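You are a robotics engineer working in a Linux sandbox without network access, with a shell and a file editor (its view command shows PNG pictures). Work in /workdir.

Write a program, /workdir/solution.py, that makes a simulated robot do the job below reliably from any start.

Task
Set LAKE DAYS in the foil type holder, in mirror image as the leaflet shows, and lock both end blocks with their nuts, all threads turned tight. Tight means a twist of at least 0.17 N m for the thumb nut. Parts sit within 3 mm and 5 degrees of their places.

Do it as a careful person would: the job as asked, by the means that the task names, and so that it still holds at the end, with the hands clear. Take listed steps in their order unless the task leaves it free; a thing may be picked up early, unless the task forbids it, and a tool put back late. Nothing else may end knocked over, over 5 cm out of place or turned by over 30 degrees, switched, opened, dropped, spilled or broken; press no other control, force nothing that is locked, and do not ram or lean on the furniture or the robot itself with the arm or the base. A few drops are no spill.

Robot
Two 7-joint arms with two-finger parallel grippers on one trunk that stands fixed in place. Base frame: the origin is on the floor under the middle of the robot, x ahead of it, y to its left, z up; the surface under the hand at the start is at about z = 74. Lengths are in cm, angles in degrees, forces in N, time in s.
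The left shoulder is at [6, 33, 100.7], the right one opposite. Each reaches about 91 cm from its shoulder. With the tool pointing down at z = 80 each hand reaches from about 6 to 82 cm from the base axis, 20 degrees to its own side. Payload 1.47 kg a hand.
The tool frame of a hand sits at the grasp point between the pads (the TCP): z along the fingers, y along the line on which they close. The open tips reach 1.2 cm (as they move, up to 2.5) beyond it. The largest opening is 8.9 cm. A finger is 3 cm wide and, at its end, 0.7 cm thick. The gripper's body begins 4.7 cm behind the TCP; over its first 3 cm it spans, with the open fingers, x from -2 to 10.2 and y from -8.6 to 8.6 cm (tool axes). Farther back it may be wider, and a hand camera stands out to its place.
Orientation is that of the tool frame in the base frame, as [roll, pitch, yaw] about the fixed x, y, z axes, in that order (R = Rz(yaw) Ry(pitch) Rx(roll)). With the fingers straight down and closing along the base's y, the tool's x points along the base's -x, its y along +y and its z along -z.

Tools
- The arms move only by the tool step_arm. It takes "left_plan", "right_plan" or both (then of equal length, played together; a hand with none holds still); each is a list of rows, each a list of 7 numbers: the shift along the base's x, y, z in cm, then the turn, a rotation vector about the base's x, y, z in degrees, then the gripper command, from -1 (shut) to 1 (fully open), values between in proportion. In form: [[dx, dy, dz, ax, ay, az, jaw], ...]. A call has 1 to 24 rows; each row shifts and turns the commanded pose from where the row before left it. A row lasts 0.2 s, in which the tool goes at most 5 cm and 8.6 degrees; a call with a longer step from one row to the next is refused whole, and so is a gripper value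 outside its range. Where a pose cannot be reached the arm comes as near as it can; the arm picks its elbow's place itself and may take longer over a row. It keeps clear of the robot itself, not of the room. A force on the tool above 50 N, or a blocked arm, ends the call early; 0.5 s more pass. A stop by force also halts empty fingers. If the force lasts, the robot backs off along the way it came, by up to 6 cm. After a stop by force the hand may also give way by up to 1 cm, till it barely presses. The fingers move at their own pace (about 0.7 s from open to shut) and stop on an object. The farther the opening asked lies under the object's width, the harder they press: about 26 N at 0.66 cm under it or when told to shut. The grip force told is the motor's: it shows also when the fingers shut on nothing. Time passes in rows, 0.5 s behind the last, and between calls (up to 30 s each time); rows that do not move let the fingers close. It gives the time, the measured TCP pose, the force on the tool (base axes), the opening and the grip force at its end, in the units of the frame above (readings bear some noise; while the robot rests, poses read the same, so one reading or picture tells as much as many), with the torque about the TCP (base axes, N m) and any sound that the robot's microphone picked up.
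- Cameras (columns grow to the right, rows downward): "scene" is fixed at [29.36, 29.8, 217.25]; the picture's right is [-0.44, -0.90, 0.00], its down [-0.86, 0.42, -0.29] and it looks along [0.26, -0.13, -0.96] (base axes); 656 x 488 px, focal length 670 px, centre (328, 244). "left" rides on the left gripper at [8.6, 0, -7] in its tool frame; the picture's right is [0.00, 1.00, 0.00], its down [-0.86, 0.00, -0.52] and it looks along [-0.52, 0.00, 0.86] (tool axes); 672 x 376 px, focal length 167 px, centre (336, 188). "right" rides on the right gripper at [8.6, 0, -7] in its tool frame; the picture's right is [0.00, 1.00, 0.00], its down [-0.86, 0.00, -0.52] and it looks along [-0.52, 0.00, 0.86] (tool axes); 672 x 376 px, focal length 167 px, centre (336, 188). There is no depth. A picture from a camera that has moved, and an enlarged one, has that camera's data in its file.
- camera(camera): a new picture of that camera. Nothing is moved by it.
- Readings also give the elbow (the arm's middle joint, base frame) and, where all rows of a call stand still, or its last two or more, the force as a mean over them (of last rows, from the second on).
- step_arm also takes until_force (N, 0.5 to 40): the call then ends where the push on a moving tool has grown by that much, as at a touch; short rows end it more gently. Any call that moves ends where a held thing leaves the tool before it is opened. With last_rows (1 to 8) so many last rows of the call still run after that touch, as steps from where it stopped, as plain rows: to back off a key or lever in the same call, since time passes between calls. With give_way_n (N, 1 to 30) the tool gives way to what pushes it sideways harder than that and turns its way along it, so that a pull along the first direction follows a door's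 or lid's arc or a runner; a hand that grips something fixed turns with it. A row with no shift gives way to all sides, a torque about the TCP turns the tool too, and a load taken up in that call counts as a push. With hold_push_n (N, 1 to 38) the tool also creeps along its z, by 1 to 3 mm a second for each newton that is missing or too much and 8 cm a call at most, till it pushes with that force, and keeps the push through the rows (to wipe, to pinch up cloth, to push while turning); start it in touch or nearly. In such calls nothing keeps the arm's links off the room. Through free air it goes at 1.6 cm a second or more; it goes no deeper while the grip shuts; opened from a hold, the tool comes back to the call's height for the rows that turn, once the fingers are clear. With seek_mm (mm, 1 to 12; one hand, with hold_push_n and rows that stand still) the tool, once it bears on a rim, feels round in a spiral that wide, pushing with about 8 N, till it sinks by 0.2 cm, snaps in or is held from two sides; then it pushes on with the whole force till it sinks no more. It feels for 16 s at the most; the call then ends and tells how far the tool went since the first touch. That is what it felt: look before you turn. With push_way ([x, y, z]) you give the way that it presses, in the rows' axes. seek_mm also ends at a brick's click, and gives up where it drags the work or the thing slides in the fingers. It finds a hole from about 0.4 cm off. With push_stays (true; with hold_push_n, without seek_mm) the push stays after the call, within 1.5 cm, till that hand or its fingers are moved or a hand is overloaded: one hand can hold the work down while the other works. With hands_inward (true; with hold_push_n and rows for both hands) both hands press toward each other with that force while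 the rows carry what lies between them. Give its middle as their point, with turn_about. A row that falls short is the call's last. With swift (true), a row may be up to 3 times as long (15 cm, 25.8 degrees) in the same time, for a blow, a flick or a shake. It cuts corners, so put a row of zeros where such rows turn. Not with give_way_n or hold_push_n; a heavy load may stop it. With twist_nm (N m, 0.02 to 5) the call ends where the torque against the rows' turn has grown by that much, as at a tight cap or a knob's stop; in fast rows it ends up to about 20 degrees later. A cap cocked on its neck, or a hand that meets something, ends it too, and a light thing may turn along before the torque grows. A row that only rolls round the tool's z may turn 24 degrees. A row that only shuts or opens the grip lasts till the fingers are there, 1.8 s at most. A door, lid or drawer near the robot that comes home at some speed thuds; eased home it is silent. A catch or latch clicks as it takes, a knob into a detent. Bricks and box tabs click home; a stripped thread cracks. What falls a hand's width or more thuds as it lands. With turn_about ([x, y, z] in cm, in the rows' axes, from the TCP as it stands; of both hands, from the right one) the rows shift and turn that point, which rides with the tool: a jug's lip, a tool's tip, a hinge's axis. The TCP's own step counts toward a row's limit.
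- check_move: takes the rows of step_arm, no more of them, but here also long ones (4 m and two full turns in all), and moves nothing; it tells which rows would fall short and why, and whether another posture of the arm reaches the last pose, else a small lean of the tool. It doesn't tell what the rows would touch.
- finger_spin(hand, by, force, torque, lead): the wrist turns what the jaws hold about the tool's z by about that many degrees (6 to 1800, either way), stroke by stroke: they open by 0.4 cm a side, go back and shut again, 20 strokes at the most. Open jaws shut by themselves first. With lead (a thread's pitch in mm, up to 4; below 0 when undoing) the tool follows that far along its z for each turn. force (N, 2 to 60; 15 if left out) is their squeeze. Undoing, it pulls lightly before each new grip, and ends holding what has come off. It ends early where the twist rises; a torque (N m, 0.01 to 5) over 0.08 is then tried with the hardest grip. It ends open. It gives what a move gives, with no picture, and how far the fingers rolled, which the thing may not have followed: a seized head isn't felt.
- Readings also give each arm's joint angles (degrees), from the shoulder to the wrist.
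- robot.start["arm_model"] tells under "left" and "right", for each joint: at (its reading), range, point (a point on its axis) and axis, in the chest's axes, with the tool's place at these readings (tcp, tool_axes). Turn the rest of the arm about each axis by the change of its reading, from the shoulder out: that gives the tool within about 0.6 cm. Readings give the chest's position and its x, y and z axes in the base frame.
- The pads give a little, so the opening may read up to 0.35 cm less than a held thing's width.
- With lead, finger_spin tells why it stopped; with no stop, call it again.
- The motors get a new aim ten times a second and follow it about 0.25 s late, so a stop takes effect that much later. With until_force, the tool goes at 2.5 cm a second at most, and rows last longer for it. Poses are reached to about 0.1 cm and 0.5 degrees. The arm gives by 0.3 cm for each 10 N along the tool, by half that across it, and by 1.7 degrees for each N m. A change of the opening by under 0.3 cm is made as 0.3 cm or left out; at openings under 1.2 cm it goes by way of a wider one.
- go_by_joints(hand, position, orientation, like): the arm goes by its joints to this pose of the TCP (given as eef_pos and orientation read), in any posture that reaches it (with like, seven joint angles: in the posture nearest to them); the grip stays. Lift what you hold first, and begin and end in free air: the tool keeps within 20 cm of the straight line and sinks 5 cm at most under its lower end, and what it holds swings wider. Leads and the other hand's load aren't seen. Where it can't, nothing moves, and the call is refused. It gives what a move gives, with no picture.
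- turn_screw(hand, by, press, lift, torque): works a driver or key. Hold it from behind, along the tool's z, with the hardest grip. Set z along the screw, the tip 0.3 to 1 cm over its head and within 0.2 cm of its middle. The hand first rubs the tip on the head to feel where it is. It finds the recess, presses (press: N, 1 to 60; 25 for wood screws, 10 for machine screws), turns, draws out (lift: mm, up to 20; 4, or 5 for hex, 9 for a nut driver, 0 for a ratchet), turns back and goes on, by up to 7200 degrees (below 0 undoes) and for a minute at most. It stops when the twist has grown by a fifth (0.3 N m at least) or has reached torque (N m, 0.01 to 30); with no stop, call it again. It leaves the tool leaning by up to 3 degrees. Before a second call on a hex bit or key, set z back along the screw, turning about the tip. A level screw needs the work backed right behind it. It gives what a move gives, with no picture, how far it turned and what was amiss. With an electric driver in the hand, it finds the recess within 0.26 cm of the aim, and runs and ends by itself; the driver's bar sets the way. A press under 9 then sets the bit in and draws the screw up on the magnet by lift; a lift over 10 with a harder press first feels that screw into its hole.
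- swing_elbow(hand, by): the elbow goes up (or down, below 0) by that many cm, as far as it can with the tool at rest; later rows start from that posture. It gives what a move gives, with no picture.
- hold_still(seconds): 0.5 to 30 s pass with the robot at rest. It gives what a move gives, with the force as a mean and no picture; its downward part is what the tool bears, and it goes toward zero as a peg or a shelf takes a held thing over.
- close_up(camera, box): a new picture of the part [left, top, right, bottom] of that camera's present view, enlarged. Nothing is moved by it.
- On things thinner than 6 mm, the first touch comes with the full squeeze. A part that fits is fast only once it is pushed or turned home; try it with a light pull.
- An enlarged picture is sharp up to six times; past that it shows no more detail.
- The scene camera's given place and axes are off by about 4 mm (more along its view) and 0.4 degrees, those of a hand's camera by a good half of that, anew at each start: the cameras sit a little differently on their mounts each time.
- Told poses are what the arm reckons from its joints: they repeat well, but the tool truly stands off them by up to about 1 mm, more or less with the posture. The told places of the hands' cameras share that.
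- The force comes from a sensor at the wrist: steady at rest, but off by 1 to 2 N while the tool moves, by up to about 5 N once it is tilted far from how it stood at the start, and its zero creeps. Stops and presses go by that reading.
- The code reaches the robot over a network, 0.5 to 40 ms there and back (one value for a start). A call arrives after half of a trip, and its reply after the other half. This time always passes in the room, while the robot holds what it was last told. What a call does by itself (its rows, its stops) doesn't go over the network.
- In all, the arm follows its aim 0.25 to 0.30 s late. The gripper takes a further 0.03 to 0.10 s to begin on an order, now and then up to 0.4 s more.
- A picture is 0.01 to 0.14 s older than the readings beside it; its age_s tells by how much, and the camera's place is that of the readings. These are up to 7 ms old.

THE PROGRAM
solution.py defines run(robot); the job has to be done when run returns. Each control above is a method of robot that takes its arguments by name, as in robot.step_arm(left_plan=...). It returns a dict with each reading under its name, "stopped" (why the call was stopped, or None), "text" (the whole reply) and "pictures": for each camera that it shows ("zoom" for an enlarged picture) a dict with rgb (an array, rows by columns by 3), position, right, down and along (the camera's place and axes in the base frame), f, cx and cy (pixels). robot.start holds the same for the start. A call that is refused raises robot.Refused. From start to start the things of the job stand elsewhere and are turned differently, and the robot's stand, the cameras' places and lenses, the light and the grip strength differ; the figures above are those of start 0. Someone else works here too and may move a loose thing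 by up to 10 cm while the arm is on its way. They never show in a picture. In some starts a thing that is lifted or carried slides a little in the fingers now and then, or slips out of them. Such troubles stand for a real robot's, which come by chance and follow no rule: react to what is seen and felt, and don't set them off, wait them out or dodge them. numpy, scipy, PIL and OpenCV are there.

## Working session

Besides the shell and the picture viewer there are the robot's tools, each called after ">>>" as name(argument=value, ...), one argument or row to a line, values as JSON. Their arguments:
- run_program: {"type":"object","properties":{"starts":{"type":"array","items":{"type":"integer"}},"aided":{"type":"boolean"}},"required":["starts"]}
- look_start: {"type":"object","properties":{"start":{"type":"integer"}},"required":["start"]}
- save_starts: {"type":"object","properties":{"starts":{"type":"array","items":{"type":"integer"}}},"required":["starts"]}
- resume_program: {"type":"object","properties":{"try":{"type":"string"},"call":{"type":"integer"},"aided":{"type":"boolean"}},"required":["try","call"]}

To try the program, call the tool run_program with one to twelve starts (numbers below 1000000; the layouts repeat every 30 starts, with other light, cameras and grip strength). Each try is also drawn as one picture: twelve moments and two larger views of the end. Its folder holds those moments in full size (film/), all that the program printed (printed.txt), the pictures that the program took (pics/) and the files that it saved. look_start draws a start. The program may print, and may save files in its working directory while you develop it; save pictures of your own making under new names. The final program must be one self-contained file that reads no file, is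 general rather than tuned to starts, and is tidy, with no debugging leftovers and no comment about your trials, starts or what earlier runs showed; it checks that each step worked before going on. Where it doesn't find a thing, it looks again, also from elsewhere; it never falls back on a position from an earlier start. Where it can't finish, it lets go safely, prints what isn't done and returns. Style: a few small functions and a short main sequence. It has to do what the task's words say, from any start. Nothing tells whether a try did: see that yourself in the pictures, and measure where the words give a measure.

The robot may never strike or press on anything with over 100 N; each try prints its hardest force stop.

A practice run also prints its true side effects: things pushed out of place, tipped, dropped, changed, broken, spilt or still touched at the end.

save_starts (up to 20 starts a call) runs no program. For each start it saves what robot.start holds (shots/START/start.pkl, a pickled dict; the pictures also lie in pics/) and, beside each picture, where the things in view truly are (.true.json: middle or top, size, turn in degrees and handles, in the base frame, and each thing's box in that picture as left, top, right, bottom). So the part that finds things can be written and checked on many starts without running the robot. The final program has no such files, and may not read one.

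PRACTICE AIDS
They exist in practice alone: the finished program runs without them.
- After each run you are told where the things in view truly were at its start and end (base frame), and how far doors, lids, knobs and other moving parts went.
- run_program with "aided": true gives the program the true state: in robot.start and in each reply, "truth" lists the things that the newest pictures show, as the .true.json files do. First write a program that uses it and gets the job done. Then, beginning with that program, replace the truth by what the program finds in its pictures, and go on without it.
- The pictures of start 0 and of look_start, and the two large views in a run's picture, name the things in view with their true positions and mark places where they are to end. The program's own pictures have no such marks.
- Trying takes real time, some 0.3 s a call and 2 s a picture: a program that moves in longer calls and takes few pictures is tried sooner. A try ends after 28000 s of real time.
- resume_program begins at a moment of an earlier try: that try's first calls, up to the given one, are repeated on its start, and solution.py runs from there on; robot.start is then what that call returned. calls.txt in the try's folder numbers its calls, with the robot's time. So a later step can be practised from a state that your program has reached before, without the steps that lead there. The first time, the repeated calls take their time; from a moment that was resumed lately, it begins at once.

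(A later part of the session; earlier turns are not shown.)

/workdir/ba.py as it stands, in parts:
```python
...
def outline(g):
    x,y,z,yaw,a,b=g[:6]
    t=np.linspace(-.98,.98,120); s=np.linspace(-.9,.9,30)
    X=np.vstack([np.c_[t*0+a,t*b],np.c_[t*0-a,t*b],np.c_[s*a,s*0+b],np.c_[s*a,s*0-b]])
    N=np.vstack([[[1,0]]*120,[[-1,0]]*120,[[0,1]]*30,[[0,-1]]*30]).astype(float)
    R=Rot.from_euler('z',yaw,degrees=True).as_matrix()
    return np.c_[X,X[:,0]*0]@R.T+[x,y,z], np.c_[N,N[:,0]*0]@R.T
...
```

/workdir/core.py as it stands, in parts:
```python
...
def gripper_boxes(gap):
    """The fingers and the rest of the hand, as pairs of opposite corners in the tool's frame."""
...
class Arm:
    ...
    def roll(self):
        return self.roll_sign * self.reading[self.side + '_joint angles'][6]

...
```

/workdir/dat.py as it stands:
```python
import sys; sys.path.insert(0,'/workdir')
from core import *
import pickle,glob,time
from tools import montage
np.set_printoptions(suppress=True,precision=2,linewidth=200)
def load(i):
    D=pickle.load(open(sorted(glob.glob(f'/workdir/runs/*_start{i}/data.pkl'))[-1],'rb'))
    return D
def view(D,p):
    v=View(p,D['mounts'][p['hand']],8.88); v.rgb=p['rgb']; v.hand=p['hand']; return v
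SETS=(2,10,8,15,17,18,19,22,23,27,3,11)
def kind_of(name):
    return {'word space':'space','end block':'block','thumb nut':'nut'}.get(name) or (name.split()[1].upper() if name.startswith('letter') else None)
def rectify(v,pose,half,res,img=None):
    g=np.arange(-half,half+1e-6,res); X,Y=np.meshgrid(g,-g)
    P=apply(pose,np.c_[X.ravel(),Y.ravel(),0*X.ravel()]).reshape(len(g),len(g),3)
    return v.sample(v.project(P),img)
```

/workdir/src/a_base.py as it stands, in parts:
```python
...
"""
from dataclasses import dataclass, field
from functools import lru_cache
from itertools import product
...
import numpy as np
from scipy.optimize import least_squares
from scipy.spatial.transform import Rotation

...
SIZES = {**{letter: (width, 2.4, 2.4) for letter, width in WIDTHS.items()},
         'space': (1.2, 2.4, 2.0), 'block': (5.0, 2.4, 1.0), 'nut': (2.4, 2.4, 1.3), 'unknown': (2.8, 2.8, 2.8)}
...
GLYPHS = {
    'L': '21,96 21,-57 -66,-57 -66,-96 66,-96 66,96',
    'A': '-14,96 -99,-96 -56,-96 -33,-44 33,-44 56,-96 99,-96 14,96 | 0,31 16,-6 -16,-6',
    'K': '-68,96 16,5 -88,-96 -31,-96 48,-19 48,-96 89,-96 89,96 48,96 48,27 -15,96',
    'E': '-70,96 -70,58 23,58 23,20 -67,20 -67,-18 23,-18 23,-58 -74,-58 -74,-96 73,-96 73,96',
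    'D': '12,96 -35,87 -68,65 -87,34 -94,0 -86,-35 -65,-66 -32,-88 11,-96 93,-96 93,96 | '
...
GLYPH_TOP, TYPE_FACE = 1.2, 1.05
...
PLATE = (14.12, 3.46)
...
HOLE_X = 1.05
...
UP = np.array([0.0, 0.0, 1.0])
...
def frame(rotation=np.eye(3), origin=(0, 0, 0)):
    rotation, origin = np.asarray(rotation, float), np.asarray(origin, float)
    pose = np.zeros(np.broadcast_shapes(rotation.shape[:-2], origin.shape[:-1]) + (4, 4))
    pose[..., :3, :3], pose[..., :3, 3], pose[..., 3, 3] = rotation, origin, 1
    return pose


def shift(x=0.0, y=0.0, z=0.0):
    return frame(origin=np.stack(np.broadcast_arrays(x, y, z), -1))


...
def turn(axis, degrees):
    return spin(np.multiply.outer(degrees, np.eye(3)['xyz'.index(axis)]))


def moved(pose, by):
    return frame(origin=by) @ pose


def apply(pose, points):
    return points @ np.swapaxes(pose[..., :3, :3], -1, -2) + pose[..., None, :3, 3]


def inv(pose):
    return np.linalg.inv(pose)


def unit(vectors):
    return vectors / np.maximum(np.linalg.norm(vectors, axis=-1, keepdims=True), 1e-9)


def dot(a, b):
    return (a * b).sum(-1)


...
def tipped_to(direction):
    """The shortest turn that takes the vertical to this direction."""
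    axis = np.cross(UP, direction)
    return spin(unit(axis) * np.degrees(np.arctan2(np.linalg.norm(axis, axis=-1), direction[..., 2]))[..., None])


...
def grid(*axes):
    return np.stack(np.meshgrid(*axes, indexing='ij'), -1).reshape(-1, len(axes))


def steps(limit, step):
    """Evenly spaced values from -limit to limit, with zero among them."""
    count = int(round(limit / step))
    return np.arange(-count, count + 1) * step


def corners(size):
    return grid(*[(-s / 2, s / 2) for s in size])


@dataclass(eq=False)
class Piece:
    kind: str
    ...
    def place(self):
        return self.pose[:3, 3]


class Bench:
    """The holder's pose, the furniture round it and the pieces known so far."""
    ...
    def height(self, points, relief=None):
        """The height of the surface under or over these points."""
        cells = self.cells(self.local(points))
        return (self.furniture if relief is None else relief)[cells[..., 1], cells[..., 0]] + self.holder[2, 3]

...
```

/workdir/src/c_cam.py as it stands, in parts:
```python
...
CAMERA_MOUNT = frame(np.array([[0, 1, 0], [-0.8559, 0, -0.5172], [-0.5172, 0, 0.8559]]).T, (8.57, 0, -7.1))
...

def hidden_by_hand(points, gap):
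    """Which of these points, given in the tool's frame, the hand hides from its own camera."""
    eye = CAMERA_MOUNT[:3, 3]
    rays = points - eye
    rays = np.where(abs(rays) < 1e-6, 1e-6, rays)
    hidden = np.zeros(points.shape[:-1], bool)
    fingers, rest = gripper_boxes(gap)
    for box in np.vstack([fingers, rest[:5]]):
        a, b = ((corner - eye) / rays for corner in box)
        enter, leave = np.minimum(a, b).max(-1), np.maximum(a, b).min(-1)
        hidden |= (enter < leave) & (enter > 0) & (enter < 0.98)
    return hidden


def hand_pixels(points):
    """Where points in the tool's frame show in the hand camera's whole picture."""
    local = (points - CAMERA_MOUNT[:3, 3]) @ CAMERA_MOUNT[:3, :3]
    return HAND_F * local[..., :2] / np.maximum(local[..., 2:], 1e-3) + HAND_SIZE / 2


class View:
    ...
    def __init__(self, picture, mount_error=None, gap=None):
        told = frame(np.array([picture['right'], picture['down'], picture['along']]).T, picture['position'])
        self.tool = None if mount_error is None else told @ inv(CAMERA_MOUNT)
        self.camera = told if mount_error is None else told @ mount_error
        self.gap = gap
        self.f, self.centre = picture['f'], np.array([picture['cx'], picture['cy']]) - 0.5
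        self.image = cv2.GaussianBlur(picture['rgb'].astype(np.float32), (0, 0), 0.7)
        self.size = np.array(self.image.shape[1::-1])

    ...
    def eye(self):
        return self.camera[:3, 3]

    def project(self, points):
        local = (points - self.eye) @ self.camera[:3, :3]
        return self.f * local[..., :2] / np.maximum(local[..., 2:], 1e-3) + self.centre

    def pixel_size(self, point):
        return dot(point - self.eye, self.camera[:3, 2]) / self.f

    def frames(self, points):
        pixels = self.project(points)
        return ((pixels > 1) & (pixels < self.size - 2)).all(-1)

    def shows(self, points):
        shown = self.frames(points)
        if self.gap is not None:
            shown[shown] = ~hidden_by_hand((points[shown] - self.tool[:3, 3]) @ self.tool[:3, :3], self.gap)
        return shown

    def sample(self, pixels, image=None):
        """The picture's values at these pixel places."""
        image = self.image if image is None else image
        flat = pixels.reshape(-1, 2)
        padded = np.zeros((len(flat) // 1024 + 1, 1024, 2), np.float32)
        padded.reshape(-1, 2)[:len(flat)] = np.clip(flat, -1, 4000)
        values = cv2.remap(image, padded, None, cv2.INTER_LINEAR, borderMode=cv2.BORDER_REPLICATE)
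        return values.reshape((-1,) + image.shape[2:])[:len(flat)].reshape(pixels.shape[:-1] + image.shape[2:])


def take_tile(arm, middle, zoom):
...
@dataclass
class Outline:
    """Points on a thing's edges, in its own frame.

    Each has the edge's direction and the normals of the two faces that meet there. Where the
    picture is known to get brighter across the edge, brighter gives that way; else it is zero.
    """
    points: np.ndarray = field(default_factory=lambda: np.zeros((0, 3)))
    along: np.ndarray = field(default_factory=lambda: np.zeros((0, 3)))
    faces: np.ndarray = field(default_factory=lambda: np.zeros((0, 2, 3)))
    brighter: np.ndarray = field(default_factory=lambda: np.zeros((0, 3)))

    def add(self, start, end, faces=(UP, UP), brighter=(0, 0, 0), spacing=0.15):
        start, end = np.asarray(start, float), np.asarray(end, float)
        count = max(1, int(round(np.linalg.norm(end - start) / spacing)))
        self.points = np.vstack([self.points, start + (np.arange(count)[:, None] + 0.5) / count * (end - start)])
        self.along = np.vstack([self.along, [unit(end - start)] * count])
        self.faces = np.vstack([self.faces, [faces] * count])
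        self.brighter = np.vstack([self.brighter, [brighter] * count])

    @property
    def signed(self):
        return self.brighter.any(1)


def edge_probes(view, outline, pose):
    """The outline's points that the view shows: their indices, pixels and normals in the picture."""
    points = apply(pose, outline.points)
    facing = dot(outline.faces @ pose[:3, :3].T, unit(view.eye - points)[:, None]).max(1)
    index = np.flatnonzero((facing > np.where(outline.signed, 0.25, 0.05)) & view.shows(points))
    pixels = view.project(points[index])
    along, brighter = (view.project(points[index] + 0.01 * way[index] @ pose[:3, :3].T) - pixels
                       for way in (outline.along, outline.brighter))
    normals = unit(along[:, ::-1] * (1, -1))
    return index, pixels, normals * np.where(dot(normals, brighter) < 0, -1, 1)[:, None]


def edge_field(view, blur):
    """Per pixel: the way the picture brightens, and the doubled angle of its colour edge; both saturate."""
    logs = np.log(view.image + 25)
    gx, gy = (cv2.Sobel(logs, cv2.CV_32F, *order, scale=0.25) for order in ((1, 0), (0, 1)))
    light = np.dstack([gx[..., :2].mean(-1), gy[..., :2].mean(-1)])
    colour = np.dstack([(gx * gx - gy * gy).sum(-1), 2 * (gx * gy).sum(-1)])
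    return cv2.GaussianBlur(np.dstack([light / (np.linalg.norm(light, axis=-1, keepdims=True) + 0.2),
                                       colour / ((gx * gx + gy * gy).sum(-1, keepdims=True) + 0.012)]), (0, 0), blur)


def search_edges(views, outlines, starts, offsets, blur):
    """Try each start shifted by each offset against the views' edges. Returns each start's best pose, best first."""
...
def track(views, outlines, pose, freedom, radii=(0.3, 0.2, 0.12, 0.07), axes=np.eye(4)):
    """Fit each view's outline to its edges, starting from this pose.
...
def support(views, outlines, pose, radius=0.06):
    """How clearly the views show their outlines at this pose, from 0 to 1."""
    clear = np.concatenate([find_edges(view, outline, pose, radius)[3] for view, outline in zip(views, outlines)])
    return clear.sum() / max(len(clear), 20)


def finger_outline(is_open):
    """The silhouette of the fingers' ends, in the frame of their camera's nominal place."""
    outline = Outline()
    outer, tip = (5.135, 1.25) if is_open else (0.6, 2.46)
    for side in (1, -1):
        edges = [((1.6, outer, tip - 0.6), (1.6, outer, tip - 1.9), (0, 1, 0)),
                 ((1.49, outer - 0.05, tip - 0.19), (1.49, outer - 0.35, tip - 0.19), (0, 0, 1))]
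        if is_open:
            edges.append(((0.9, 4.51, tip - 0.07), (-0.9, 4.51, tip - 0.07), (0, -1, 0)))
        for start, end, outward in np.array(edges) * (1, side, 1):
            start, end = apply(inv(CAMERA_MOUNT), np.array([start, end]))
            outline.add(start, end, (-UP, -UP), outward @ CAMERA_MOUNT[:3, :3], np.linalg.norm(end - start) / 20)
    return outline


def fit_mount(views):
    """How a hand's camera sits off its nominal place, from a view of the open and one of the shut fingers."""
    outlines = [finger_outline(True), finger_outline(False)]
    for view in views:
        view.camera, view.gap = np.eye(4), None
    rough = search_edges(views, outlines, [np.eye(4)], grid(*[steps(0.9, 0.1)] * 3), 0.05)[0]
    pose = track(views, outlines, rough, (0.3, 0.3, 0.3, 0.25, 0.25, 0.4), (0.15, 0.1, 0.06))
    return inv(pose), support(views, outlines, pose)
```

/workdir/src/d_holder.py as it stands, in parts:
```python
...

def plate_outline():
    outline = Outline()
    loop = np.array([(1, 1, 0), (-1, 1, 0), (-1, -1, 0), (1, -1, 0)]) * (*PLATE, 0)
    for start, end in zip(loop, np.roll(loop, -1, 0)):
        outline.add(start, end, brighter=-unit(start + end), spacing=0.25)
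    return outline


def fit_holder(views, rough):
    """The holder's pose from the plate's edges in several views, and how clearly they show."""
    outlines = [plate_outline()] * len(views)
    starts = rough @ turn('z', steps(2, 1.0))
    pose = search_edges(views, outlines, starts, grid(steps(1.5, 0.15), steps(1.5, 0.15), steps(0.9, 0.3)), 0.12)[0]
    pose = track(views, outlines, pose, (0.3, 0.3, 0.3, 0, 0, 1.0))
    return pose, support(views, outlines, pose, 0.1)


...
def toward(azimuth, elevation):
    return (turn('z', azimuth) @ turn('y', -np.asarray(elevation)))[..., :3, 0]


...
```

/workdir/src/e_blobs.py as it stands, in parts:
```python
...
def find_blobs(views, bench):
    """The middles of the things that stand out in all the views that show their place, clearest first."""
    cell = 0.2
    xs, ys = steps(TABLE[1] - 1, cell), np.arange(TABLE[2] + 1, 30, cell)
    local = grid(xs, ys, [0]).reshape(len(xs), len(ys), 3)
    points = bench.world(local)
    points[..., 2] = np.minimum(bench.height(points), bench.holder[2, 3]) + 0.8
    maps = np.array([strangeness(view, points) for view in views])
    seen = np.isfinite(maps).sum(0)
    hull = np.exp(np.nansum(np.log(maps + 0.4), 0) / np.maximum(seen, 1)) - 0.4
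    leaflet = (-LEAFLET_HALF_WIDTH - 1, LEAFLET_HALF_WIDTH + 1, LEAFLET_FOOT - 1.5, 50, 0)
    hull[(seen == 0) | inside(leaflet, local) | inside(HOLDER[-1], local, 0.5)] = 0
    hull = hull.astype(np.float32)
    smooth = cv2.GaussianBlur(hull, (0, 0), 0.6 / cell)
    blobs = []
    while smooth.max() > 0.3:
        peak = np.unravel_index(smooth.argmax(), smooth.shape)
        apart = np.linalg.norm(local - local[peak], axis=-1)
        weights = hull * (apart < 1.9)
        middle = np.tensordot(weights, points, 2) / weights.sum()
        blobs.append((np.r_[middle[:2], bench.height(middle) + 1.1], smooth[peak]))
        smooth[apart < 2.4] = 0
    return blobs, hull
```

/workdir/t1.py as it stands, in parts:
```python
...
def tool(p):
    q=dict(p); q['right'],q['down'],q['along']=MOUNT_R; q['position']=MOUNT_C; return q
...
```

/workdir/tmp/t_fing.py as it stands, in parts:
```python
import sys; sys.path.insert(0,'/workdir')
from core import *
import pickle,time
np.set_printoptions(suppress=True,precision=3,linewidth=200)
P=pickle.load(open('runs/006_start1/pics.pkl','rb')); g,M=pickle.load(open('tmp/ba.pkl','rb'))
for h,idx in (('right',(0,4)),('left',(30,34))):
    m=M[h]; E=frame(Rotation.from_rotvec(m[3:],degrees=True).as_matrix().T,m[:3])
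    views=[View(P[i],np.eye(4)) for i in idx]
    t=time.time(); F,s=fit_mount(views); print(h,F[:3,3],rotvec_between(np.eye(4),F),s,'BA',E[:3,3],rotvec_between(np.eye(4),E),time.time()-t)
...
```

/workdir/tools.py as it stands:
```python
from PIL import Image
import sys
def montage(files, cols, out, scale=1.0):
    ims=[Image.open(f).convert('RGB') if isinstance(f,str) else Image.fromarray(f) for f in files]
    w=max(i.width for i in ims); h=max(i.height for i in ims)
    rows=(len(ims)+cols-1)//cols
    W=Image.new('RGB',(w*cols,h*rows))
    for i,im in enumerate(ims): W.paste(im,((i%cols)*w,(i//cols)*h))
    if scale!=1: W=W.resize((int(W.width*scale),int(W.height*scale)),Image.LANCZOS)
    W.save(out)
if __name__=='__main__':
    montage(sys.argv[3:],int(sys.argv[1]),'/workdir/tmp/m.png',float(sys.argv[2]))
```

```bash
cd /workdir && python3 - <<'EOF'
s=open('src/c_cam.py').read()
a=s.index("def hidden_by_hand"); b=s.index("def hand_pixels")
s=s[:a]+'''def hidden_by_box(box, eye, points):
    rays = points - eye
    a, b = ((corner - eye) / np.where(abs(rays) < 1e-6, 1e-6, rays) for corner in box)
    enter, leave = np.minimum(a, b).max(-1), np.maximum(a, b).min(-1)
    return (enter < leave) & (enter > 0) & (enter < 0.99)


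def hidden_by_hand(points, gap):
    """Which of these points, given in the tool's frame, the hand hides from its own camera."""
    fingers, rest = gripper_boxes(gap)
    return np.any([hidden_by_box(box, CAMERA_MOUNT[:3, 3], points) for box in np.vstack([fingers, rest[:5]])], axis=0)


'''+s[b:]
s=s.replace("""        self.gap = gap
        self.f,""","""        self.gap = gap
        self.blockers = []
        self.f,""")
s=s.replace("""@ self.tool[:3, :3], self.gap)
        return shown
""","""@ self.tool[:3, :3], self.gap)
        for piece in self.blockers:
            to_piece = inv(piece.pose)
            box = corners(SIZES[piece.kind])[[0, -1]]
            shown[shown] = ~hidden_by_box(box, apply(to_piece, self.eye[None]), apply(to_piece, points[shown]))
        return shown

    def behind(self, pieces):
        \"\"\"This view, with what these pieces hide left out.\"\"\"
        view = copy(self)
        view.blockers = list(pieces)
        return view
""")
a=s.index("@dataclass\nclass Outline"); b=s.index("def edge_field")
s=s[:a]+'''class Outline:
    """Points on a thing's edges, in its own frame.

    Each has the edge's direction, the normals of two faces of which one must be in sight, the normal
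    of a face that must be in sight anyway, and the way in which the picture gets brighter, if known.
    """

    def __init__(self, edges, spacing=0.15):
        rows = []
        for start, end, faces, needed, brighter in edges:
            count = max(1, int(round(np.linalg.norm(end - start) / spacing)))
            rows += [(start + (k + 0.5) / count * (end - start), unit(end - start), faces, needed, brighter)
                     for k in range(count)]
        self.points, self.along, self.faces, self.needed, self.brighter = (np.array(column, float) for column in zip(*rows))
        self.signed = self.brighter.any(1)


def edge(start, end, faces=(UP, UP), needed=(0, 0, 0), brighter=(0, 0, 0)):
    return tuple(np.asarray(part, float) for part in (start, end, faces, needed, brighter))


def placed(edges, pose):
    turned = pose[:3, :3].T
    return [edge(*apply(pose, np.array([start, end])), *(way @ turned for way in ways)) for start, end, *ways in edges]


def edge_probes(view, outline, pose):
    """The outline's points that the view shows: their indices, pixels and normals in the picture."""
    points = apply(pose, outline.points)
    sight = unit(view.eye - points) @ pose[:3, :3]
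    facing = (dot(outline.faces, sight[:, None]).max(1) > 0.1) & (dot(outline.needed, sight) >= 0.25 * outline.needed.any(1))
    index = np.flatnonzero(facing)[view.shows(points[facing])]
    pixels = view.project(points[index])
    along, brighter = (view.project(points[index] + 0.01 * way[index] @ pose[:3, :3].T) - pixels
                       for way in (outline.along, outline.brighter))
    normals = unit(along[:, ::-1] * (1, -1))
    return index, pixels, normals * np.where(dot(normals, brighter) < 0, -1, 1)[:, None]


'''+s[b:]
a=s.index("def finger_outline"); b=s.index("def fit_mount")
s=s[:a]+'''def finger_outline(is_open):
    """The silhouette of the fingers' ends, in the frame of their camera's nominal place."""
    outer, tip = (5.135, 1.25) if is_open else (0.6, 2.46)
    lines = [((1.6, outer, tip - 0.6), (1.6, outer, tip - 1.6), (0, 1, 0))]
    lines += 3 * [((1.49, outer - 0.05, tip - 0.19), (1.49, outer - 0.35, tip - 0.19), (0, 0, 1))]
    if is_open:
        lines.append(((0.5, 4.51, tip - 0.07), (-0.5, 4.51, tip - 0.07), (0, -1, 0)))
    edges = [edge(start, end, (-UP, -UP), brighter=outward)
             for side in (1, -1) for start, end, outward in np.array(lines) * (1, side, 1)]
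    return Outline(placed(edges, inv(CAMERA_MOUNT)), spacing=0.05)


'''+s[b:]
open('src/c_cam.py','w').write(s)
s=open('src/a_base.py').read()
s=s.replace("from dataclasses import dataclass, field\n","from copy import copy\nfrom dataclasses import dataclass\n").replace("from scipy.optimize import least_squares\n","")
open('src/a_base.py','w').write(s)
s=open('src/d_holder.py').read()
a=s.index("def plate_outline"); b=s.index("def fit_holder")
s=s[:a]+'''def plate_edges():
    loop = np.array([(1, 1, 0), (-1, 1, 0), (-1, -1, 0), (1, -1, 0)]) * (*PLATE, 0)
    return [edge(start, end, brighter=-unit(start + end)) for start, end in zip(loop, np.roll(loop, -1, 0))]


'''+s[b:]
s=s.replace("[plate_outline()] * len(views)","[Outline(plate_edges(), spacing=0.25)] * len(views)")
open('src/d_holder.py','w').write(s)
s=open('src/e_blobs.py').read()
s=s.replace("return blobs, hull","return blobs")
open('src/e_blobs.py','w').write(s)
EOF
cat > src/f_shapes.py <<'EOF'
# ---------------------------------------------------------------- telling the pieces apart

def glyph_loops(letter):
    return [np.array([point.split(',') for point in loop.split()], float) / 100 for loop in GLYPHS[letter].split('|')]


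def glyph_edges(letter):
    edges = []
    for number, loop in enumerate(glyph_loops(letter)):
        way = np.sign(cv2.contourArea(loop.astype(np.float32), oriented=True)) * (-1 if number else 1)
        for start, end in zip(loop, np.roll(loop, -1, 0)):
            inward = way * np.cross(UP, unit(np.r_[end - start, 0]))
            edges.append(edge(np.r_[start, GLYPH_TOP], np.r_[end, GLYPH_TOP], (UP, UP), UP, inward))
            edges.append(edge(np.r_[start, TYPE_FACE], np.r_[end, TYPE_FACE], (-inward, -inward), UP, inward))
    return edges


def box_edges(low, high):
    edges = []
    for (i, j, k), a, b in product(((0, 1, 2), (1, 2, 0), (2, 0, 1)), (-1, 1), (-1, 1)):
        ends = np.array([low, high], float)
        ends[:, j], ends[:, k] = (low, high)[a > 0][j], (low, high)[b > 0][k]
        edges.append(edge(*ends, (a * np.eye(3)[j], b * np.eye(3)[k])))
    return edges


def circle_edges(middle, radius, face, is_rim):
    ring = toward(np.linspace(0, 360, int(30 * radius) + 1), 0)
    return [edge(middle + radius * a, middle + radius * b, (face, unit(a + b) if is_rim else face),
                 (0, 0, 0) if is_rim else face) for a, b in zip(ring, ring[1:])]


def body_edges(kind):
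    half = np.array(SIZES[kind]) / 2
    if kind == 'nut':
        return [e for face in (UP, -UP) for radius in (1.2, 0.41)
                for e in circle_edges(half * face, radius, face, radius > 1)]
    edges = box_edges(-half, np.r_[half[:2], TYPE_FACE] if kind in GLYPHS else half)
    if kind == 'block':
        edges += [e for face in (UP, -UP) for e in circle_edges(half * face + (HOLE_X, 0, 0), 0.47, face, False)]
    return edges


def piece_edges(kind):
    return body_edges(kind) + (glyph_edges(kind) if kind in GLYPHS else [])


@lru_cache(maxsize=None)
def piece_outline(kind):
    return Outline(piece_edges(kind))


@lru_cache(maxsize=None)
def glyph_picture(letter, blur):
    picture = np.zeros((401, 401), np.uint8)
    cv2.fillPoly(picture, [np.rint(loop * 100 + 200).astype(np.int32) for loop in glyph_loops(letter)], 255)
    return cv2.GaussianBlur(picture.astype(np.float32) / 255, (0, 0), blur * 100)


def face_pattern(letter, points, blur):
    """The brightness that the type's face has at these points of it, and which of them lie on it."""
    cells = np.clip(np.rint(points * 100).astype(int) + 200, 0, 400)
    on_face = (abs(points[..., :2]) < np.array(SIZES[letter][:2]) / 2 - 0.07).all(-1)
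    return glyph_picture(letter, blur)[cells[..., 1], cells[..., 0]], on_face


@lru_cache(maxsize=None)
def glyph_bank():
    """Every letter at every heading, as zero-mean patterns of unit length, with their masks."""
    labels = list(product(GLYPHS, range(0, 360, 12)))
    points = grid(steps(1.35, 0.15), steps(1.35, 0.15), [0])
    patterns, masks = map(np.array, zip(*[face_pattern(letter, points @ turn('z', angle)[:3, :3], 0.1)
                                          for letter, angle in labels]))
    patterns = unit((patterns - (patterns * masks).sum(1, keepdims=True) / masks.sum(1, keepdims=True)) * masks)
    return labels, patterns.T.astype(np.float32), masks.T.astype(np.float32)


def search_glyphs(view, centre, normals):
    """Rough guesses at a letter near the centre that faces along one of these normals, best first."""
    labels, patterns, masks = glyph_bank()
    across = steps(2.7, 0.075)
    guesses = []
    for normal in normals[normals @ unit(view.eye - centre) > 0.33]:
        plane = frame(tipped_to(normal)[:3, :3], centre + GLYPH_TOP * normal)
        patch = view.sample(view.project(apply(plane, grid(across, across, [0]))))[:, :2].mean(1)
        patch = cv2.GaussianBlur(patch.reshape(len(across), -1), (0, 0), 1.0)[::2, ::2]
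        windows = np.lib.stride_tricks.sliding_window_view(patch - patch.mean(), (19, 19)).reshape(-1, 19 * 19)
        spread = (windows * windows) @ masks - (windows @ masks) ** 2 / masks.sum(0)
        fits = windows @ patterns / np.sqrt(spread.clip(0) + 16 * masks.sum(0))
        for label in np.argsort(-fits.max(0))[:2]:
            x, y = grid(steps(1.35, 0.15), steps(1.35, 0.15))[fits[:, label].argmax()]
            letter, angle = labels[label]
            guesses.append(Piece(letter, plane @ shift(x, y, -GLYPH_TOP) @ turn('z', angle), fits[:, label].max()))
    return sorted(guesses, key=lambda guess: -guess.score)


def glyph_match(views, letter, pose):
    """How well the views that face it show this letter at this pose, as a correlation."""
    points = grid(steps(1.2, 0.05), steps(1.2, 0.05), [GLYPH_TOP])
    total = weights = 0.0
    for view in views:
        sight = unit(view.eye - pose[:3, 3]) @ pose[:3, :3]
        if sight[2] > 0.3:
            pattern, on_face = face_pattern(letter, points, 0.04)
            wall = face_pattern(letter, points - (GLYPH_TOP - TYPE_FACE) * sight / sight[2], 0.04)[0]
            world = apply(pose, points)
            shown = on_face & view.shows(world)
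            if shown.sum() > 0.6 * on_face.sum():
                pair = np.array([np.maximum(pattern, 0.5 * wall)[shown], view.sample(view.project(world[shown]))[:, :2].mean(1)])
                weight = (sight[2] / view.pixel_size(pose[:3, 3])) ** 2
                total, weights = total + weight * np.prod(unit(pair - pair.mean(1, keepdims=True)), 0).sum(), weights + weight
    return total / weights if weights else 0.0


def refine(views, kind, pose, freedom, radii=(0.3, 0.2, 0.12, 0.07), axes=np.eye(4)):
    """The piece fitted to the views from this pose on, scored by its letter or else by its edges."""
    outlines = [piece_outline(kind)] * len(views)
    pose = track(views, outlines, pose, freedom, radii, axes)
    if kind not in GLYPHS:
        return Piece(kind, pose, support(views, outlines, pose))
    poses = [pose]
    if kind == 'S':
        poses.append(track(views, outlines, pose @ turn('z', 180), freedom, radii[-2:], axes))
    return max((Piece(kind, pose, glyph_match(views, kind, pose)) for pose in poses), key=lambda piece: piece.score)


LOOSE = (0.4, 0.4, 0.4, 12, 12, 12)


def find_letter(views, centre, normals):
    """The letter that the views show best near the centre."""
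    guesses = [(guess, view) for view in views for guess in search_glyphs(view, centre, normals)[:3]]
    best = Piece('unknown', frame(origin=centre))
    for guess, view in sorted(guesses, key=lambda pair: -pair[0].score)[:4]:
        outlines = [piece_outline(guess.kind)] * len(views)
        pose = track([view], outlines, guess.pose, LOOSE, (0.25, 0.15, 0.1))
        pose = search_edges(views, outlines, [pose], steps(1.5, 0.1)[:, None] * unit(view.eye - pose[:3, 3]), 0.08)[0]
        best = max(best, refine(views, guess.kind, pose, LOOSE), key=lambda piece: piece.score)
        if guess.score < 0.5 or best.score > 0.93:
            break
    return best


def directions(widest, step):
    """Directions spread evenly round the vertical, up to this angle from it."""
    rings = [toward(np.linspace(0, 360, max(1, int(360 * np.sin(np.radians(angle)) / step)), endpoint=False), 90 - angle)
             for angle in np.arange(0, widest + 1, step)]
    return np.vstack(rings)


def lying_ways(kind, may_lean):
    """The orientations in which a piece may be met, up to its body's symmetry."""
    if kind == 'nut':
        return tipped_to(directions(90, 15))
    faces = np.array([np.eye(4), turn('x', 90)] + ([] if kind == 'block' else [turn('y', 90)]))
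    flat = (turn('z', np.arange(0, 360 if kind == 'block' else 180, 15))[:, None] @ faces).reshape(-1, 4, 4)
    return (tipped_to(directions(40 if may_lean else 0, 20))[:, None] @ flat).reshape(-1, 4, 4)


def find_body(views, bench, centre, kind, may_lean=False):
    """The best fit of this kind's body to the views' edges near the centre."""
    floor = bench.height(centre + grid((-1, 1), (-1, 1), [0]))
    heights = np.arange(floor.min() + 0.6, floor.max() + 1.5, 0.25) - centre[2]
    reach = 1.4 if kind == 'block' else 0.8
    outlines = [Outline(body_edges(kind), spacing=0.3)] * len(views)
    starts = search_edges(views, outlines, moved(lying_ways(kind, may_lean), centre),
                          grid(steps(reach, 0.2), steps(reach, 0.2), heights), 0.13)
    outlines = [Outline(body_edges(kind))] * len(views)
    poses = [track(views, outlines, start, LOOSE) for start in starts[:3]]
    return max((Piece(kind, pose, support(views, outlines, pose)) for pose in poses), key=lambda piece: piece.score)


def settled(piece, bench, views):
    """The piece, laid exactly flat if it nearly is."""
    axis = abs(piece.pose[2, :3]).argmax()
    up = piece.pose[:3, axis] * np.sign(piece.pose[2, axis])
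    if up[2] < np.cos(np.radians(6)) or (piece.kind == 'nut' and axis != 2):
        return piece
    pose = frame((inv(tipped_to(up)) @ piece.pose)[:3, :3], piece.place)
    return Piece(piece.kind, track(views, [piece_outline(piece.kind)] * len(views), pose, (0.2, 0.2, 0.2, 0, 0, 5), (0.12, 0.07)),
                 piece.score)


EOF
./mk.sh /dev/null; python3 tmp/t_fing.py 2>/dev/null| grep -v '^  '; cat > tmp/t_id1.py <<'EOF'
from dat import *
def err(p,t):
    tilt=np.degrees(np.arccos(np.clip(p.pose[2,2],-1,1))); yaw=np.degrees(np.arctan2(p.pose[1,0],p.pose[0,0]))
    return np.r_[p.place-t['centre'],tilt-t['tilt'],(yaw-t['yaw']+180)%360-180]
E=[];S=[];O=[]
for i in SETS:
    D=load(i); b=Bench(D['holders']['right']); V=[view(D,p) for p in D['log'] if p['tag']=='survey']; t0=time.time(); out=[]
    T=[t for t in D['truth'] if kind_of(t['name'])]
    for c,s in find_blobs(V,b):
        t=min(T,key=lambda t:np.linalg.norm(c-t['centre'])); k=kind_of(t['name'])
        if np.linalg.norm(c-t['centre'])>2: k='none'
        vs=sorted([v for v in V if v.frames(c+corners((2.5,2.5,2))).all()],key=lambda v:-unit(v.eye-c)[2])[:3]
        if not vs: continue
        p=find_letter(vs,c,UP[None])
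        if len(k)==1 and not t['tilt']:
            e=err(p,t); S.append(p.score)
            if p.kind!=k or p.score<.88 or abs(e[3:]).max()>5: out.append(f'{k}->{p.kind} {p.score:.2f} {e.round(1)} n{len(vs)}')
            else: E.append(e)
        else:
            O.append(p.score)
            if p.score>.7: out.append(f"({k}/{t['tilt']})->{p.kind} {p.score:.2f} {err(p,t).round(1)}")
    print(i,'%.0fs'%(time.time()-t0),out)
print(np.mean(E,0),np.std(E,0),np.abs(E).max(0),np.percentile(S,[0,5,50]))
EOF
python3 tmp/t_id1.py
```

```text
right [ 0.076 -0.026 -0.271] [-0.009  0.03  -0.129] 0.755387407234103 BA [ 0.067  0.003 -0.292] [0.062 0.02  0.012] 0.20871710777282715
left [-0.073 -0.008  0.262] [-0.026  0.049  0.233] 0.7850962414053507 BA [-0.088 -0.014  0.265] [0.096 0.024 0.557] 0.1701183319091797
2 13s ['(A/29)->A 0.71 [-0.1  0.3  0.1 -5.  -9.5]', 'D->D 0.85 [-0.   0.   0.2  1.6 -0.9] n3', 'N->N 0.96 [  0.    0.   -0.    0.4 179.8] n3', 'F->F 0.85 [ 0.   0.   0.1  2.4 -2.3] n3', '(block/0)->L 0.75 [  0.7   1.    1.    4.6 175.6]', '(A/29)->A 0.93 [-0.1  0.1  0.1 -0.8 -0.3]', '(A/29)->L 0.71 [  0.1  -0.2   0.2 -19.7 117.6]', 'N->N 0.97 [  0.1   0.    0.    0.3 179.8] n2']
10 14s ['(block/0)->L 0.75 [  0.7   1.1   1.    8.2 170.6]', '(A/90)->L 0.74 [  1.5   0.1   0.2 -80.5   3.7]', 'Y->Y 0.78 [ 0.   0.2 -0.   0.8  1.1] n3', 'D->D 0.85 [-0.1  0.1  0.1  1.8  0.5] n3', 'L->L 0.86 [0.  0.1 0.1 0.7 5.1] n3', 'N->N 0.96 [ -0.1   0.1   0.    0.5 179.7] n3', 'F->F 0.87 [-0.1  0.1  0.1  1.9 -1.1] n3', 'Y->Y 0.80 [0.1 0.2 0.  0.6 0.5] n3', '(none/0)->L 0.76 [   0.6    1.1    0.9    3.6 -178.4]', '(none/0)->K 0.95 [-0.   0.1  0.1  1.8 -0.3]', 'N->N 0.97 [ -0.1   0.    0.    0.6 179.8] n2', '(A/90)->L 0.73 [  1.5   0.1   0.2 -83.2   6.1]']
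8 9s ['(block/0)->L 0.74 [   0.6    1.3    0.7    3.2 -178.2]', '(A/28)->A 0.88 [ 0.1  0.   0.1  0.5 -0.7]', 'N->N 0.95 [ -0.   -0.    0.1   1.6 179.7] n3', '(none/0)->L 0.74 [  0.6   1.7   0.3  12.1 179.3]', '(A/28)->A 0.88 [ 0.1  0.   0.1  0.4 -0.7]']
15 9s ['(Y/19)->Y 0.96 [-0.  -0.  -0.   1.  -0.8]', 'N->N 0.98 [ -0.1   0.    0.1   0.3 179.9] n2', '(block/0)->L 0.73 [   0.7    1.9    0.1    9.9 -178.8]', '(Y/19)->Y 0.96 [-0.  -0.  -0.   1.  -0.8]', '(Y/19)->Y 0.96 [-0.  -0.  -0.   1.  -0.8]']
17 10s ['(block/0)->L 0.74 [  0.8   2.   -0.5   7.  168.6]', 'K->K 0.87 [-0.  -0.   0.1  0.2 -0.8] n3', 'N->N 0.96 [ -0.1  -0.   -0.    0.3 179.7] n2', '(none/0)->L 0.76 [  0.9   1.    1.   10.8 169. ]', 'K->K 0.85 [ 0.  -0.1  0.2  0.2 -0.1] n2']
18 15s ['(block/0)->L 0.75 [  0.5   1.2   0.9   4.3 173.7]', 'S->S 0.77 [ 0.1  0.1  0.   0.3 -0.8] n3', 'N->N 0.97 [ -0.1   0.    0.    0.9 179.7] n3', '(none/0)->Y 0.83 [   0.2   -0.3   -0.6   16.3 -122.2]', '(none/0)->L 0.76 [  0.5   2.    0.1  12.8 177. ]', 'S->S 0.77 [ 0.1  0.1  0.   0.4 -0.8] n3', 'A->A 0.86 [0.1 0.1 0.  0.  0.3] n3']
19 11s ['(block/0)->L 0.75 [  0.8   1.    1.1   4.4 172.2]', 'N->N 0.96 [  -0.    -0.     0.1    0.6 -179.8] n3', '(block/0)->L 0.75 [  0.7   2.2  -0.3  11.1 176.9]', '(none/0)->L 0.79 [  0.   -0.5   0.2  10.2 119.1]']
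22 10s ['(block/0)->L 0.75 [  0.6   1.9  -0.1  11.1 178.2]', '(none/0)->S 0.98 [-0.1  0.1  0.   1.1 -0.8]', 'N->N 0.97 [ -0.   -0.1   0.    0.1 179.7] n2', 'L->L 0.87 [-0.1  0.   0.2  0.9 -5.7] n2']
23 10s ['(block/0)->L 0.75 [  0.7   2.    0.1  14.6 174.8]', '(A/20)->A 0.96 [-0.  -0.1  0.1  0.6  0.4]', 'N->N 0.97 [ -0.1   0.    0.    0.5 179.9] n3', '(none/0)->K 0.98 [-0.1  0.1  0.   0.5  0.2]', '(A/20)->A 0.96 [-0.  -0.1  0.1  0.6  0.4]']
27 10s ['(S/90)->L 0.72 [ -0.6  -0.9  -0.2 -73.9 -96. ]', '(D/26)->D 0.92 [ 0.  -0.1  0.2 -1.2 -1.1]', '(block/0)->L 0.77 [  0.7   1.7   0.   12.  179. ]', '(S/90)->L 0.72 [ -0.1  -0.5   0.7 -79.8 -83.9]', '(none/0)->E 0.95 [0.1 0.  0.1 1.  0.2]']
3 13s ['(block/0)->L 0.76 [  0.7   1.6   0.6  12.5 179.1]', 'E->E 0.80 [-0.1  0.   0.1  0.8  0.7] n3', 'D->D 0.84 [ 0.  -0.   0.   1.5 -0.1] n3', 'N->N 0.95 [  0.    0.   -0.    0.5 179.7] n3', 'Y->L 0.71 [  -0.1   -0.2    0.1    6.1 -179.4] n2', 'N->N 0.96 [  0.    0.   -0.    0.1 179.8] n2']
11 15s ['(block/0)->L 0.75 [  0.6   1.1   0.9   6.  172.5]', 'N->N 0.97 [ -0.   -0.   -0.    0.4 179.7] n3', 'K->L 0.76 [-0.1 -0.5 -0.1  7.5 40.4] n2', 'S->L 0.70 [ 1.4 -2.4 -1.4  9.5 19.9] n1', 'K->L 0.76 [-0.1 -0.5 -0.   5.3 38.6] n2', 'Y->L 0.70 [   0.3    0.1    0.1    1.3 -179.9] n3']
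[-0.01  0.01  0.05  0.65 -0.06] [0.05 0.08 0.1  0.47 0.64] [0.13 0.38 0.53 3.2  2.63] [0.7  0.79 0.96]
```

```bash
cd /workdir && cat > tmp/t_id2.py <<'EOF'
from dat import *
import sys
rng=np.random.default_rng(0)
def err(p,t):
    tilt=np.degrees(np.arccos(np.clip(p.pose[2,2],-1,1))); tt=t['tilt']
    if len(p.kind)>1: tilt=min(tilt,180-tilt); tt=min(tt,180-tt)
    return f"{(p.place-t['centre']).round(2)} dt{tilt-tt:.0f}"
for i in SETS[int(sys.argv[1])::2]:
    D=load(i); b=Bench(D['holders']['right'])
    for t in D['truth']:
        k=kind_of(t['name'])
        if not k or (len(k)==1 and t['tilt']<30): continue
        V=[view(D,p) for p in D['log'] if p['tag']==(t['name'],tuple(t['centre']))]
        if len(V)<2: continue
        c=np.array(t['centre'])+np.r_[rng.uniform(-.5,.5,2),0]; c[2]=b.height(c)+1.1
        t0=time.time(); r={kk:find_body(V[:2],b,c,kk) for kk in ('nut','space','block','L','A')}; t1=time.time()
        p=find_letter(V,c,directions(100,20)); r['glyph']=p; t2=time.time()
        print(i,k,t['tilt'],' '.join(f'{a[:2]}{q.score:.2f}' for a,q in r.items()),p.kind,err(r.get(k) if len(k)>1 else p,t),'%.0f %.0fs'%(t1-t0,t2-t1),flush=True)
EOF
export OMP_NUM_THREADS=1 OPENBLAS_NUM_THREADS=1; (python3 tmp/t_id2.py 0 > tmp/o0 2>&1 & python3 tmp/t_id2.py 1 > tmp/o1 2>&1; wait); cat tmp/o0 tmp/o1 | sort -k2,2 -s
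```

```text
2 A 90 nu0.29 sp0.32 bl0.35 L0.39 A0.38 gl0.43 L [ 1.17 -1.94 -0.78] dt-69 2 2s
19 A 90 nu0.38 sp0.53 bl0.33 L0.65 A0.80 gl0.66 L [1.05 1.37 1.75] dt-26 2 2s
3 A 90 nu0.47 sp0.64 bl0.39 L0.75 A0.82 gl0.70 L [0.02 0.3  1.08] dt-16 2 2s
10 A 90 nu0.40 sp0.65 bl0.46 L0.78 A0.82 gl0.63 L [0.57 0.81 1.04] dt-15 1 2s
18 A 90 nu0.43 sp0.70 bl0.47 L0.77 A0.81 gl0.61 L [ 0.74  0.13 -0.04] dt-60 2 2s
11 A 90 nu0.46 sp0.67 bl0.46 L0.74 A0.80 gl0.55 L [-0.66 -0.57  1.15] dt-44 2 2s
11 D 90 nu0.57 sp0.66 bl0.44 L0.82 A0.85 gl0.46 L [ 0.83 -0.19 -0.07] dt-64 1 2s
18 E 90 nu0.51 sp0.57 bl0.38 L0.76 A0.60 gl0.40 L [1.66 0.78 0.61] dt-71 2 2s
3 K 90 nu0.36 sp0.65 bl0.48 L0.66 A0.70 gl0.86 K [ 0.06  0.02 -0.05] dt-0 2 2s
22 K 38 nu0.51 sp0.59 bl0.44 L0.46 A0.41 gl0.92 K [ 0.04 -0.02 -0.02] dt-0 2 2s
11 L 90 nu0.52 sp0.57 bl0.45 L0.83 A0.61 gl0.69 L [0.53 0.73 0.99] dt-13 2 1s
17 S 90 nu0.49 sp0.60 bl0.39 L0.63 A0.60 gl0.61 L [0.37 0.34 0.75] dt-15 2 2s
27 S 90 nu0.42 sp0.65 bl0.38 L0.77 A0.77 gl0.61 L [-0.51 -0.62  0.47] dt-6 2 1s
2 block 0 nu0.45 sp0.56 bl0.81 L0.60 A0.55 gl0.64 L [-0.07  0.03  0.02] dt1 2 1s
2 block 0 nu0.35 sp0.49 bl0.78 L0.42 A0.49 gl0.61 L [ 0.05  0.02 -0.06] dt0 2 1s
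8 block 0 nu0.44 sp0.58 bl0.82 L0.57 A0.55 gl0.57 L [0.06 0.15 0.07] dt2 2 1s
8 block 0 nu0.44 sp0.48 bl0.82 L0.50 A0.53 gl0.59 L [-0.04 -0.02  0.03] dt0 2 1s
17 block 0 nu0.42 sp0.53 bl0.80 L0.56 A0.52 gl0.49 L [0.03 0.01 0.01] dt0 2 1s
17 block 0 nu0.33 sp0.44 bl0.67 L0.46 A0.39 gl0.60 L [-0.07 -0.03 -0.04] dt1 2 1s
19 block 0 nu0.42 sp0.57 bl0.79 L0.65 A0.54 gl0.79 L [-0.02  0.03  0.04] dt1 2 1s
19 block 0 nu0.39 sp0.42 bl0.80 L0.44 A0.49 gl0.58 L [-0.01 -0.   -0.02] dt0 2 1s
23 block 0 nu0.44 sp0.58 bl0.83 L0.60 A0.54 gl0.66 L [-0.06 -0.03  0.08] dt1 2 1s
23 block 0 nu0.49 sp0.62 bl0.80 L0.62 A0.58 gl0.72 L [-0.03  0.09  0.03] dt1 2 1s
3 block 0 nu0.45 sp0.51 bl0.83 L0.53 A0.53 gl0.66 L [-0.04  0.08  0.04] dt1 2 1s
3 block 0 nu0.35 sp0.45 bl0.80 L0.43 A0.41 gl0.57 L [0.03 0.05 0.01] dt1 2 1s
10 block 0 nu0.41 sp0.51 bl0.73 L0.52 A0.51 gl0.65 L [0.06 0.08 0.01] dt0 2 1s
10 block 0 nu0.45 sp0.60 bl0.76 L0.50 A0.52 gl0.74 L [-0.07 -0.01 -0.06] dt1 2 1s
15 block 0 nu0.43 sp0.50 bl0.75 L0.56 A0.57 gl0.60 L [-0.05 -0.04 -0.06] dt0 2 1s
18 block 0 nu0.45 sp0.57 bl0.81 L0.54 A0.58 gl0.70 L [0.07 0.03 0.05] dt1 1 1s
18 block 0 nu0.50 sp0.64 bl0.77 L0.62 A0.58 gl0.74 L [-0.09  0.01 -0.04] dt1 2 1s
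22 block 0 nu0.44 sp0.53 bl0.79 L0.48 A0.48 gl0.50 L [-0.07  0.09  0.03] dt1 2 1s
22 block 0 nu0.44 sp0.56 bl0.78 L0.60 A0.57 gl0.70 L [ 0.02 -0.03 -0.02] dt1 1 1s
27 block 0 nu0.38 sp0.43 bl0.76 L0.44 A0.46 gl0.60 L [-0.04  0.07 -0.03] dt1 2 1s
27 block 0 nu0.41 sp0.46 bl0.81 L0.46 A0.46 gl0.67 L [ 0.   -0.09 -0.07] dt0 2 1s
11 block 0 nu0.42 sp0.45 bl0.78 L0.46 A0.43 gl0.71 L [-0.01 -0.03  0.07] dt1 2 1s
11 block 0 nu0.50 sp0.67 bl0.81 L0.60 A0.57 gl0.68 L [-0.04 -0.03 -0.05] dt1 2 1s
2 nut 45 nu0.42 sp0.45 bl0.39 L0.47 A0.36 gl0.50 L [-0.09 -0.03  0.14] dt29 3 2s
2 nut 0 nu0.74 sp0.43 bl0.51 L0.46 A0.43 gl0.70 L [0.01 0.01 0.09] dt1 2 1s
8 nut 45 nu0.43 sp0.39 bl0.42 L0.46 A0.31 gl0.72 L [-0.08  0.03  0.3 ] dt30 3 2s
8 nut 0 nu0.78 sp0.44 bl0.42 L0.42 A0.40 gl0.57 L [-0.03 -0.01  0.11] dt1 2 1s
17 nut 0 nu0.84 sp0.41 bl0.31 L0.43 A0.40 gl0.56 D [0.03 0.03 0.14] dt2 2 1s
17 nut 0 nu0.76 sp0.39 bl0.43 L0.47 A0.44 gl0.76 L [-0.07  0.01  0.08] dt1 2 1s
19 nut 0 nu0.81 sp0.42 bl0.37 L0.41 A0.40 gl0.67 R [-0.02  0.04  0.12] dt1 2 1s
19 nut 0 nu0.79 sp0.39 bl0.31 L0.39 A0.39 gl0.65 F [ 0.02 -0.02  0.07] dt1 2 1s
23 nut 0 nu0.81 sp0.45 bl0.39 L0.45 A0.42 gl0.64 R [0.03 0.11 0.07] dt1 2 1s
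23 nut 0 nu0.84 sp0.45 bl0.42 L0.44 A0.43 gl0.71 L [0.01 0.09 0.1 ] dt1 2 1s
3 nut 0 nu0.75 sp0.43 bl0.38 L0.41 A0.42 gl0.73 L [-0.04  0.07  0.11] dt0 2 1s
3 nut 0 nu0.75 sp0.46 bl0.40 L0.41 A0.38 gl0.70 L [ 0.04 -0.02  0.08] dt1 3 1s
10 nut 0 nu0.82 sp0.46 bl0.43 L0.46 A0.43 gl0.57 L [0.05 0.03 0.14] dt1 2 1s
10 nut 90 nu0.43 sp0.46 bl0.39 L0.46 A0.42 gl0.58 L [-0.4  -0.12 -0.6 ] dt-1 2 2s
15 nut 0 nu0.80 sp0.40 bl0.37 L0.42 A0.41 gl0.59 R [-0.05  0.01  0.02] dt2 2 1s
18 nut 0 nu0.80 sp0.45 bl0.43 L0.46 A0.46 gl0.23 L [0.08 0.02 0.11] dt1 2 1s
18 nut 37 nu0.45 sp0.47 bl0.44 L0.48 A0.42 gl0.61 L [ 0.94  0.18 -0.44] dt50 3 2s
22 nut 0 nu0.83 sp0.48 bl0.39 L0.48 A0.50 gl0.54 D [-0.05  0.09  0.11] dt1 2 1s
22 nut 0 nu0.76 sp0.43 bl0.43 L0.46 A0.44 gl0.78 L [-0.02  0.    0.05] dt1 2 1s
27 nut 0 nu0.80 sp0.38 bl0.39 L0.40 A0.37 gl0.50 L [-0.04  0.03  0.07] dt1 2 1s
27 nut 0 nu0.82 sp0.48 bl0.37 L0.39 A0.42 gl0.65 L [ 0.07 -0.1   0.05] dt1 2 1s
11 nut 0 nu0.81 sp0.43 bl0.40 L0.46 A0.45 gl0.69 L [-0.01 -0.05  0.15] dt1 2 1s
11 nut 0 nu0.80 sp0.49 bl0.43 L0.49 A0.47 gl0.66 L [-0.03 -0.04  0.01] dt1 2 1s
2 space 0 nu0.48 sp0.80 bl0.38 L0.56 A0.55 gl0.78 L [-0.08  0.05  0.02] dt1 1 2s
8 space 0 nu0.51 sp0.84 bl0.53 L0.57 A0.54 gl0.35 L [-0.06  0.14  0.02] dt2 2 2s
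17 space 90 nu0.53 sp0.73 bl0.50 L0.68 A0.63 gl0.71 L [ 0.05 -0.03 -0.  ] dt-1 2 2s
19 space 180 nu0.54 sp0.81 bl0.54 L0.66 A0.59 gl0.67 L [-0.12  0.03  0.  ] dt2 2 2s
23 space 0 nu0.50 sp0.76 bl0.42 L0.56 A0.52 gl0.51 L [-0.1  -0.04  0.06] dt0 2 2s
3 space 0 nu0.51 sp0.77 bl0.45 L0.60 A0.54 gl0.74 L [-0.11  0.05  0.01] dt2 2 2s
10 space 0 nu0.50 sp0.81 bl0.57 L0.56 A0.53 gl0.77 L [0.03 0.07 0.02] dt2 2 2s
15 space 0 nu0.54 sp0.78 bl0.54 L0.63 A0.61 gl0.31 L [-0.    0.02 -0.01] dt1 2 2s
18 space 0 nu0.50 sp0.80 bl0.47 L0.58 A0.54 gl0.67 L [ 0.07  0.01 -0.  ] dt1 3 2s
22 space 0 nu0.48 sp0.87 bl0.51 L0.69 A0.64 gl0.61 L [-0.13  0.09 -0.02] dt1 2 2s
27 space 0 nu0.67 sp0.79 bl0.39 L0.53 A0.44 gl0.73 L [-0.05  0.01 -0.06] dt1 2 1s
11 space 0 nu0.59 sp0.77 bl0.40 L0.55 A0.52 gl0.72 L [-0.01 -0.04  0.02] dt0 1 1s
```

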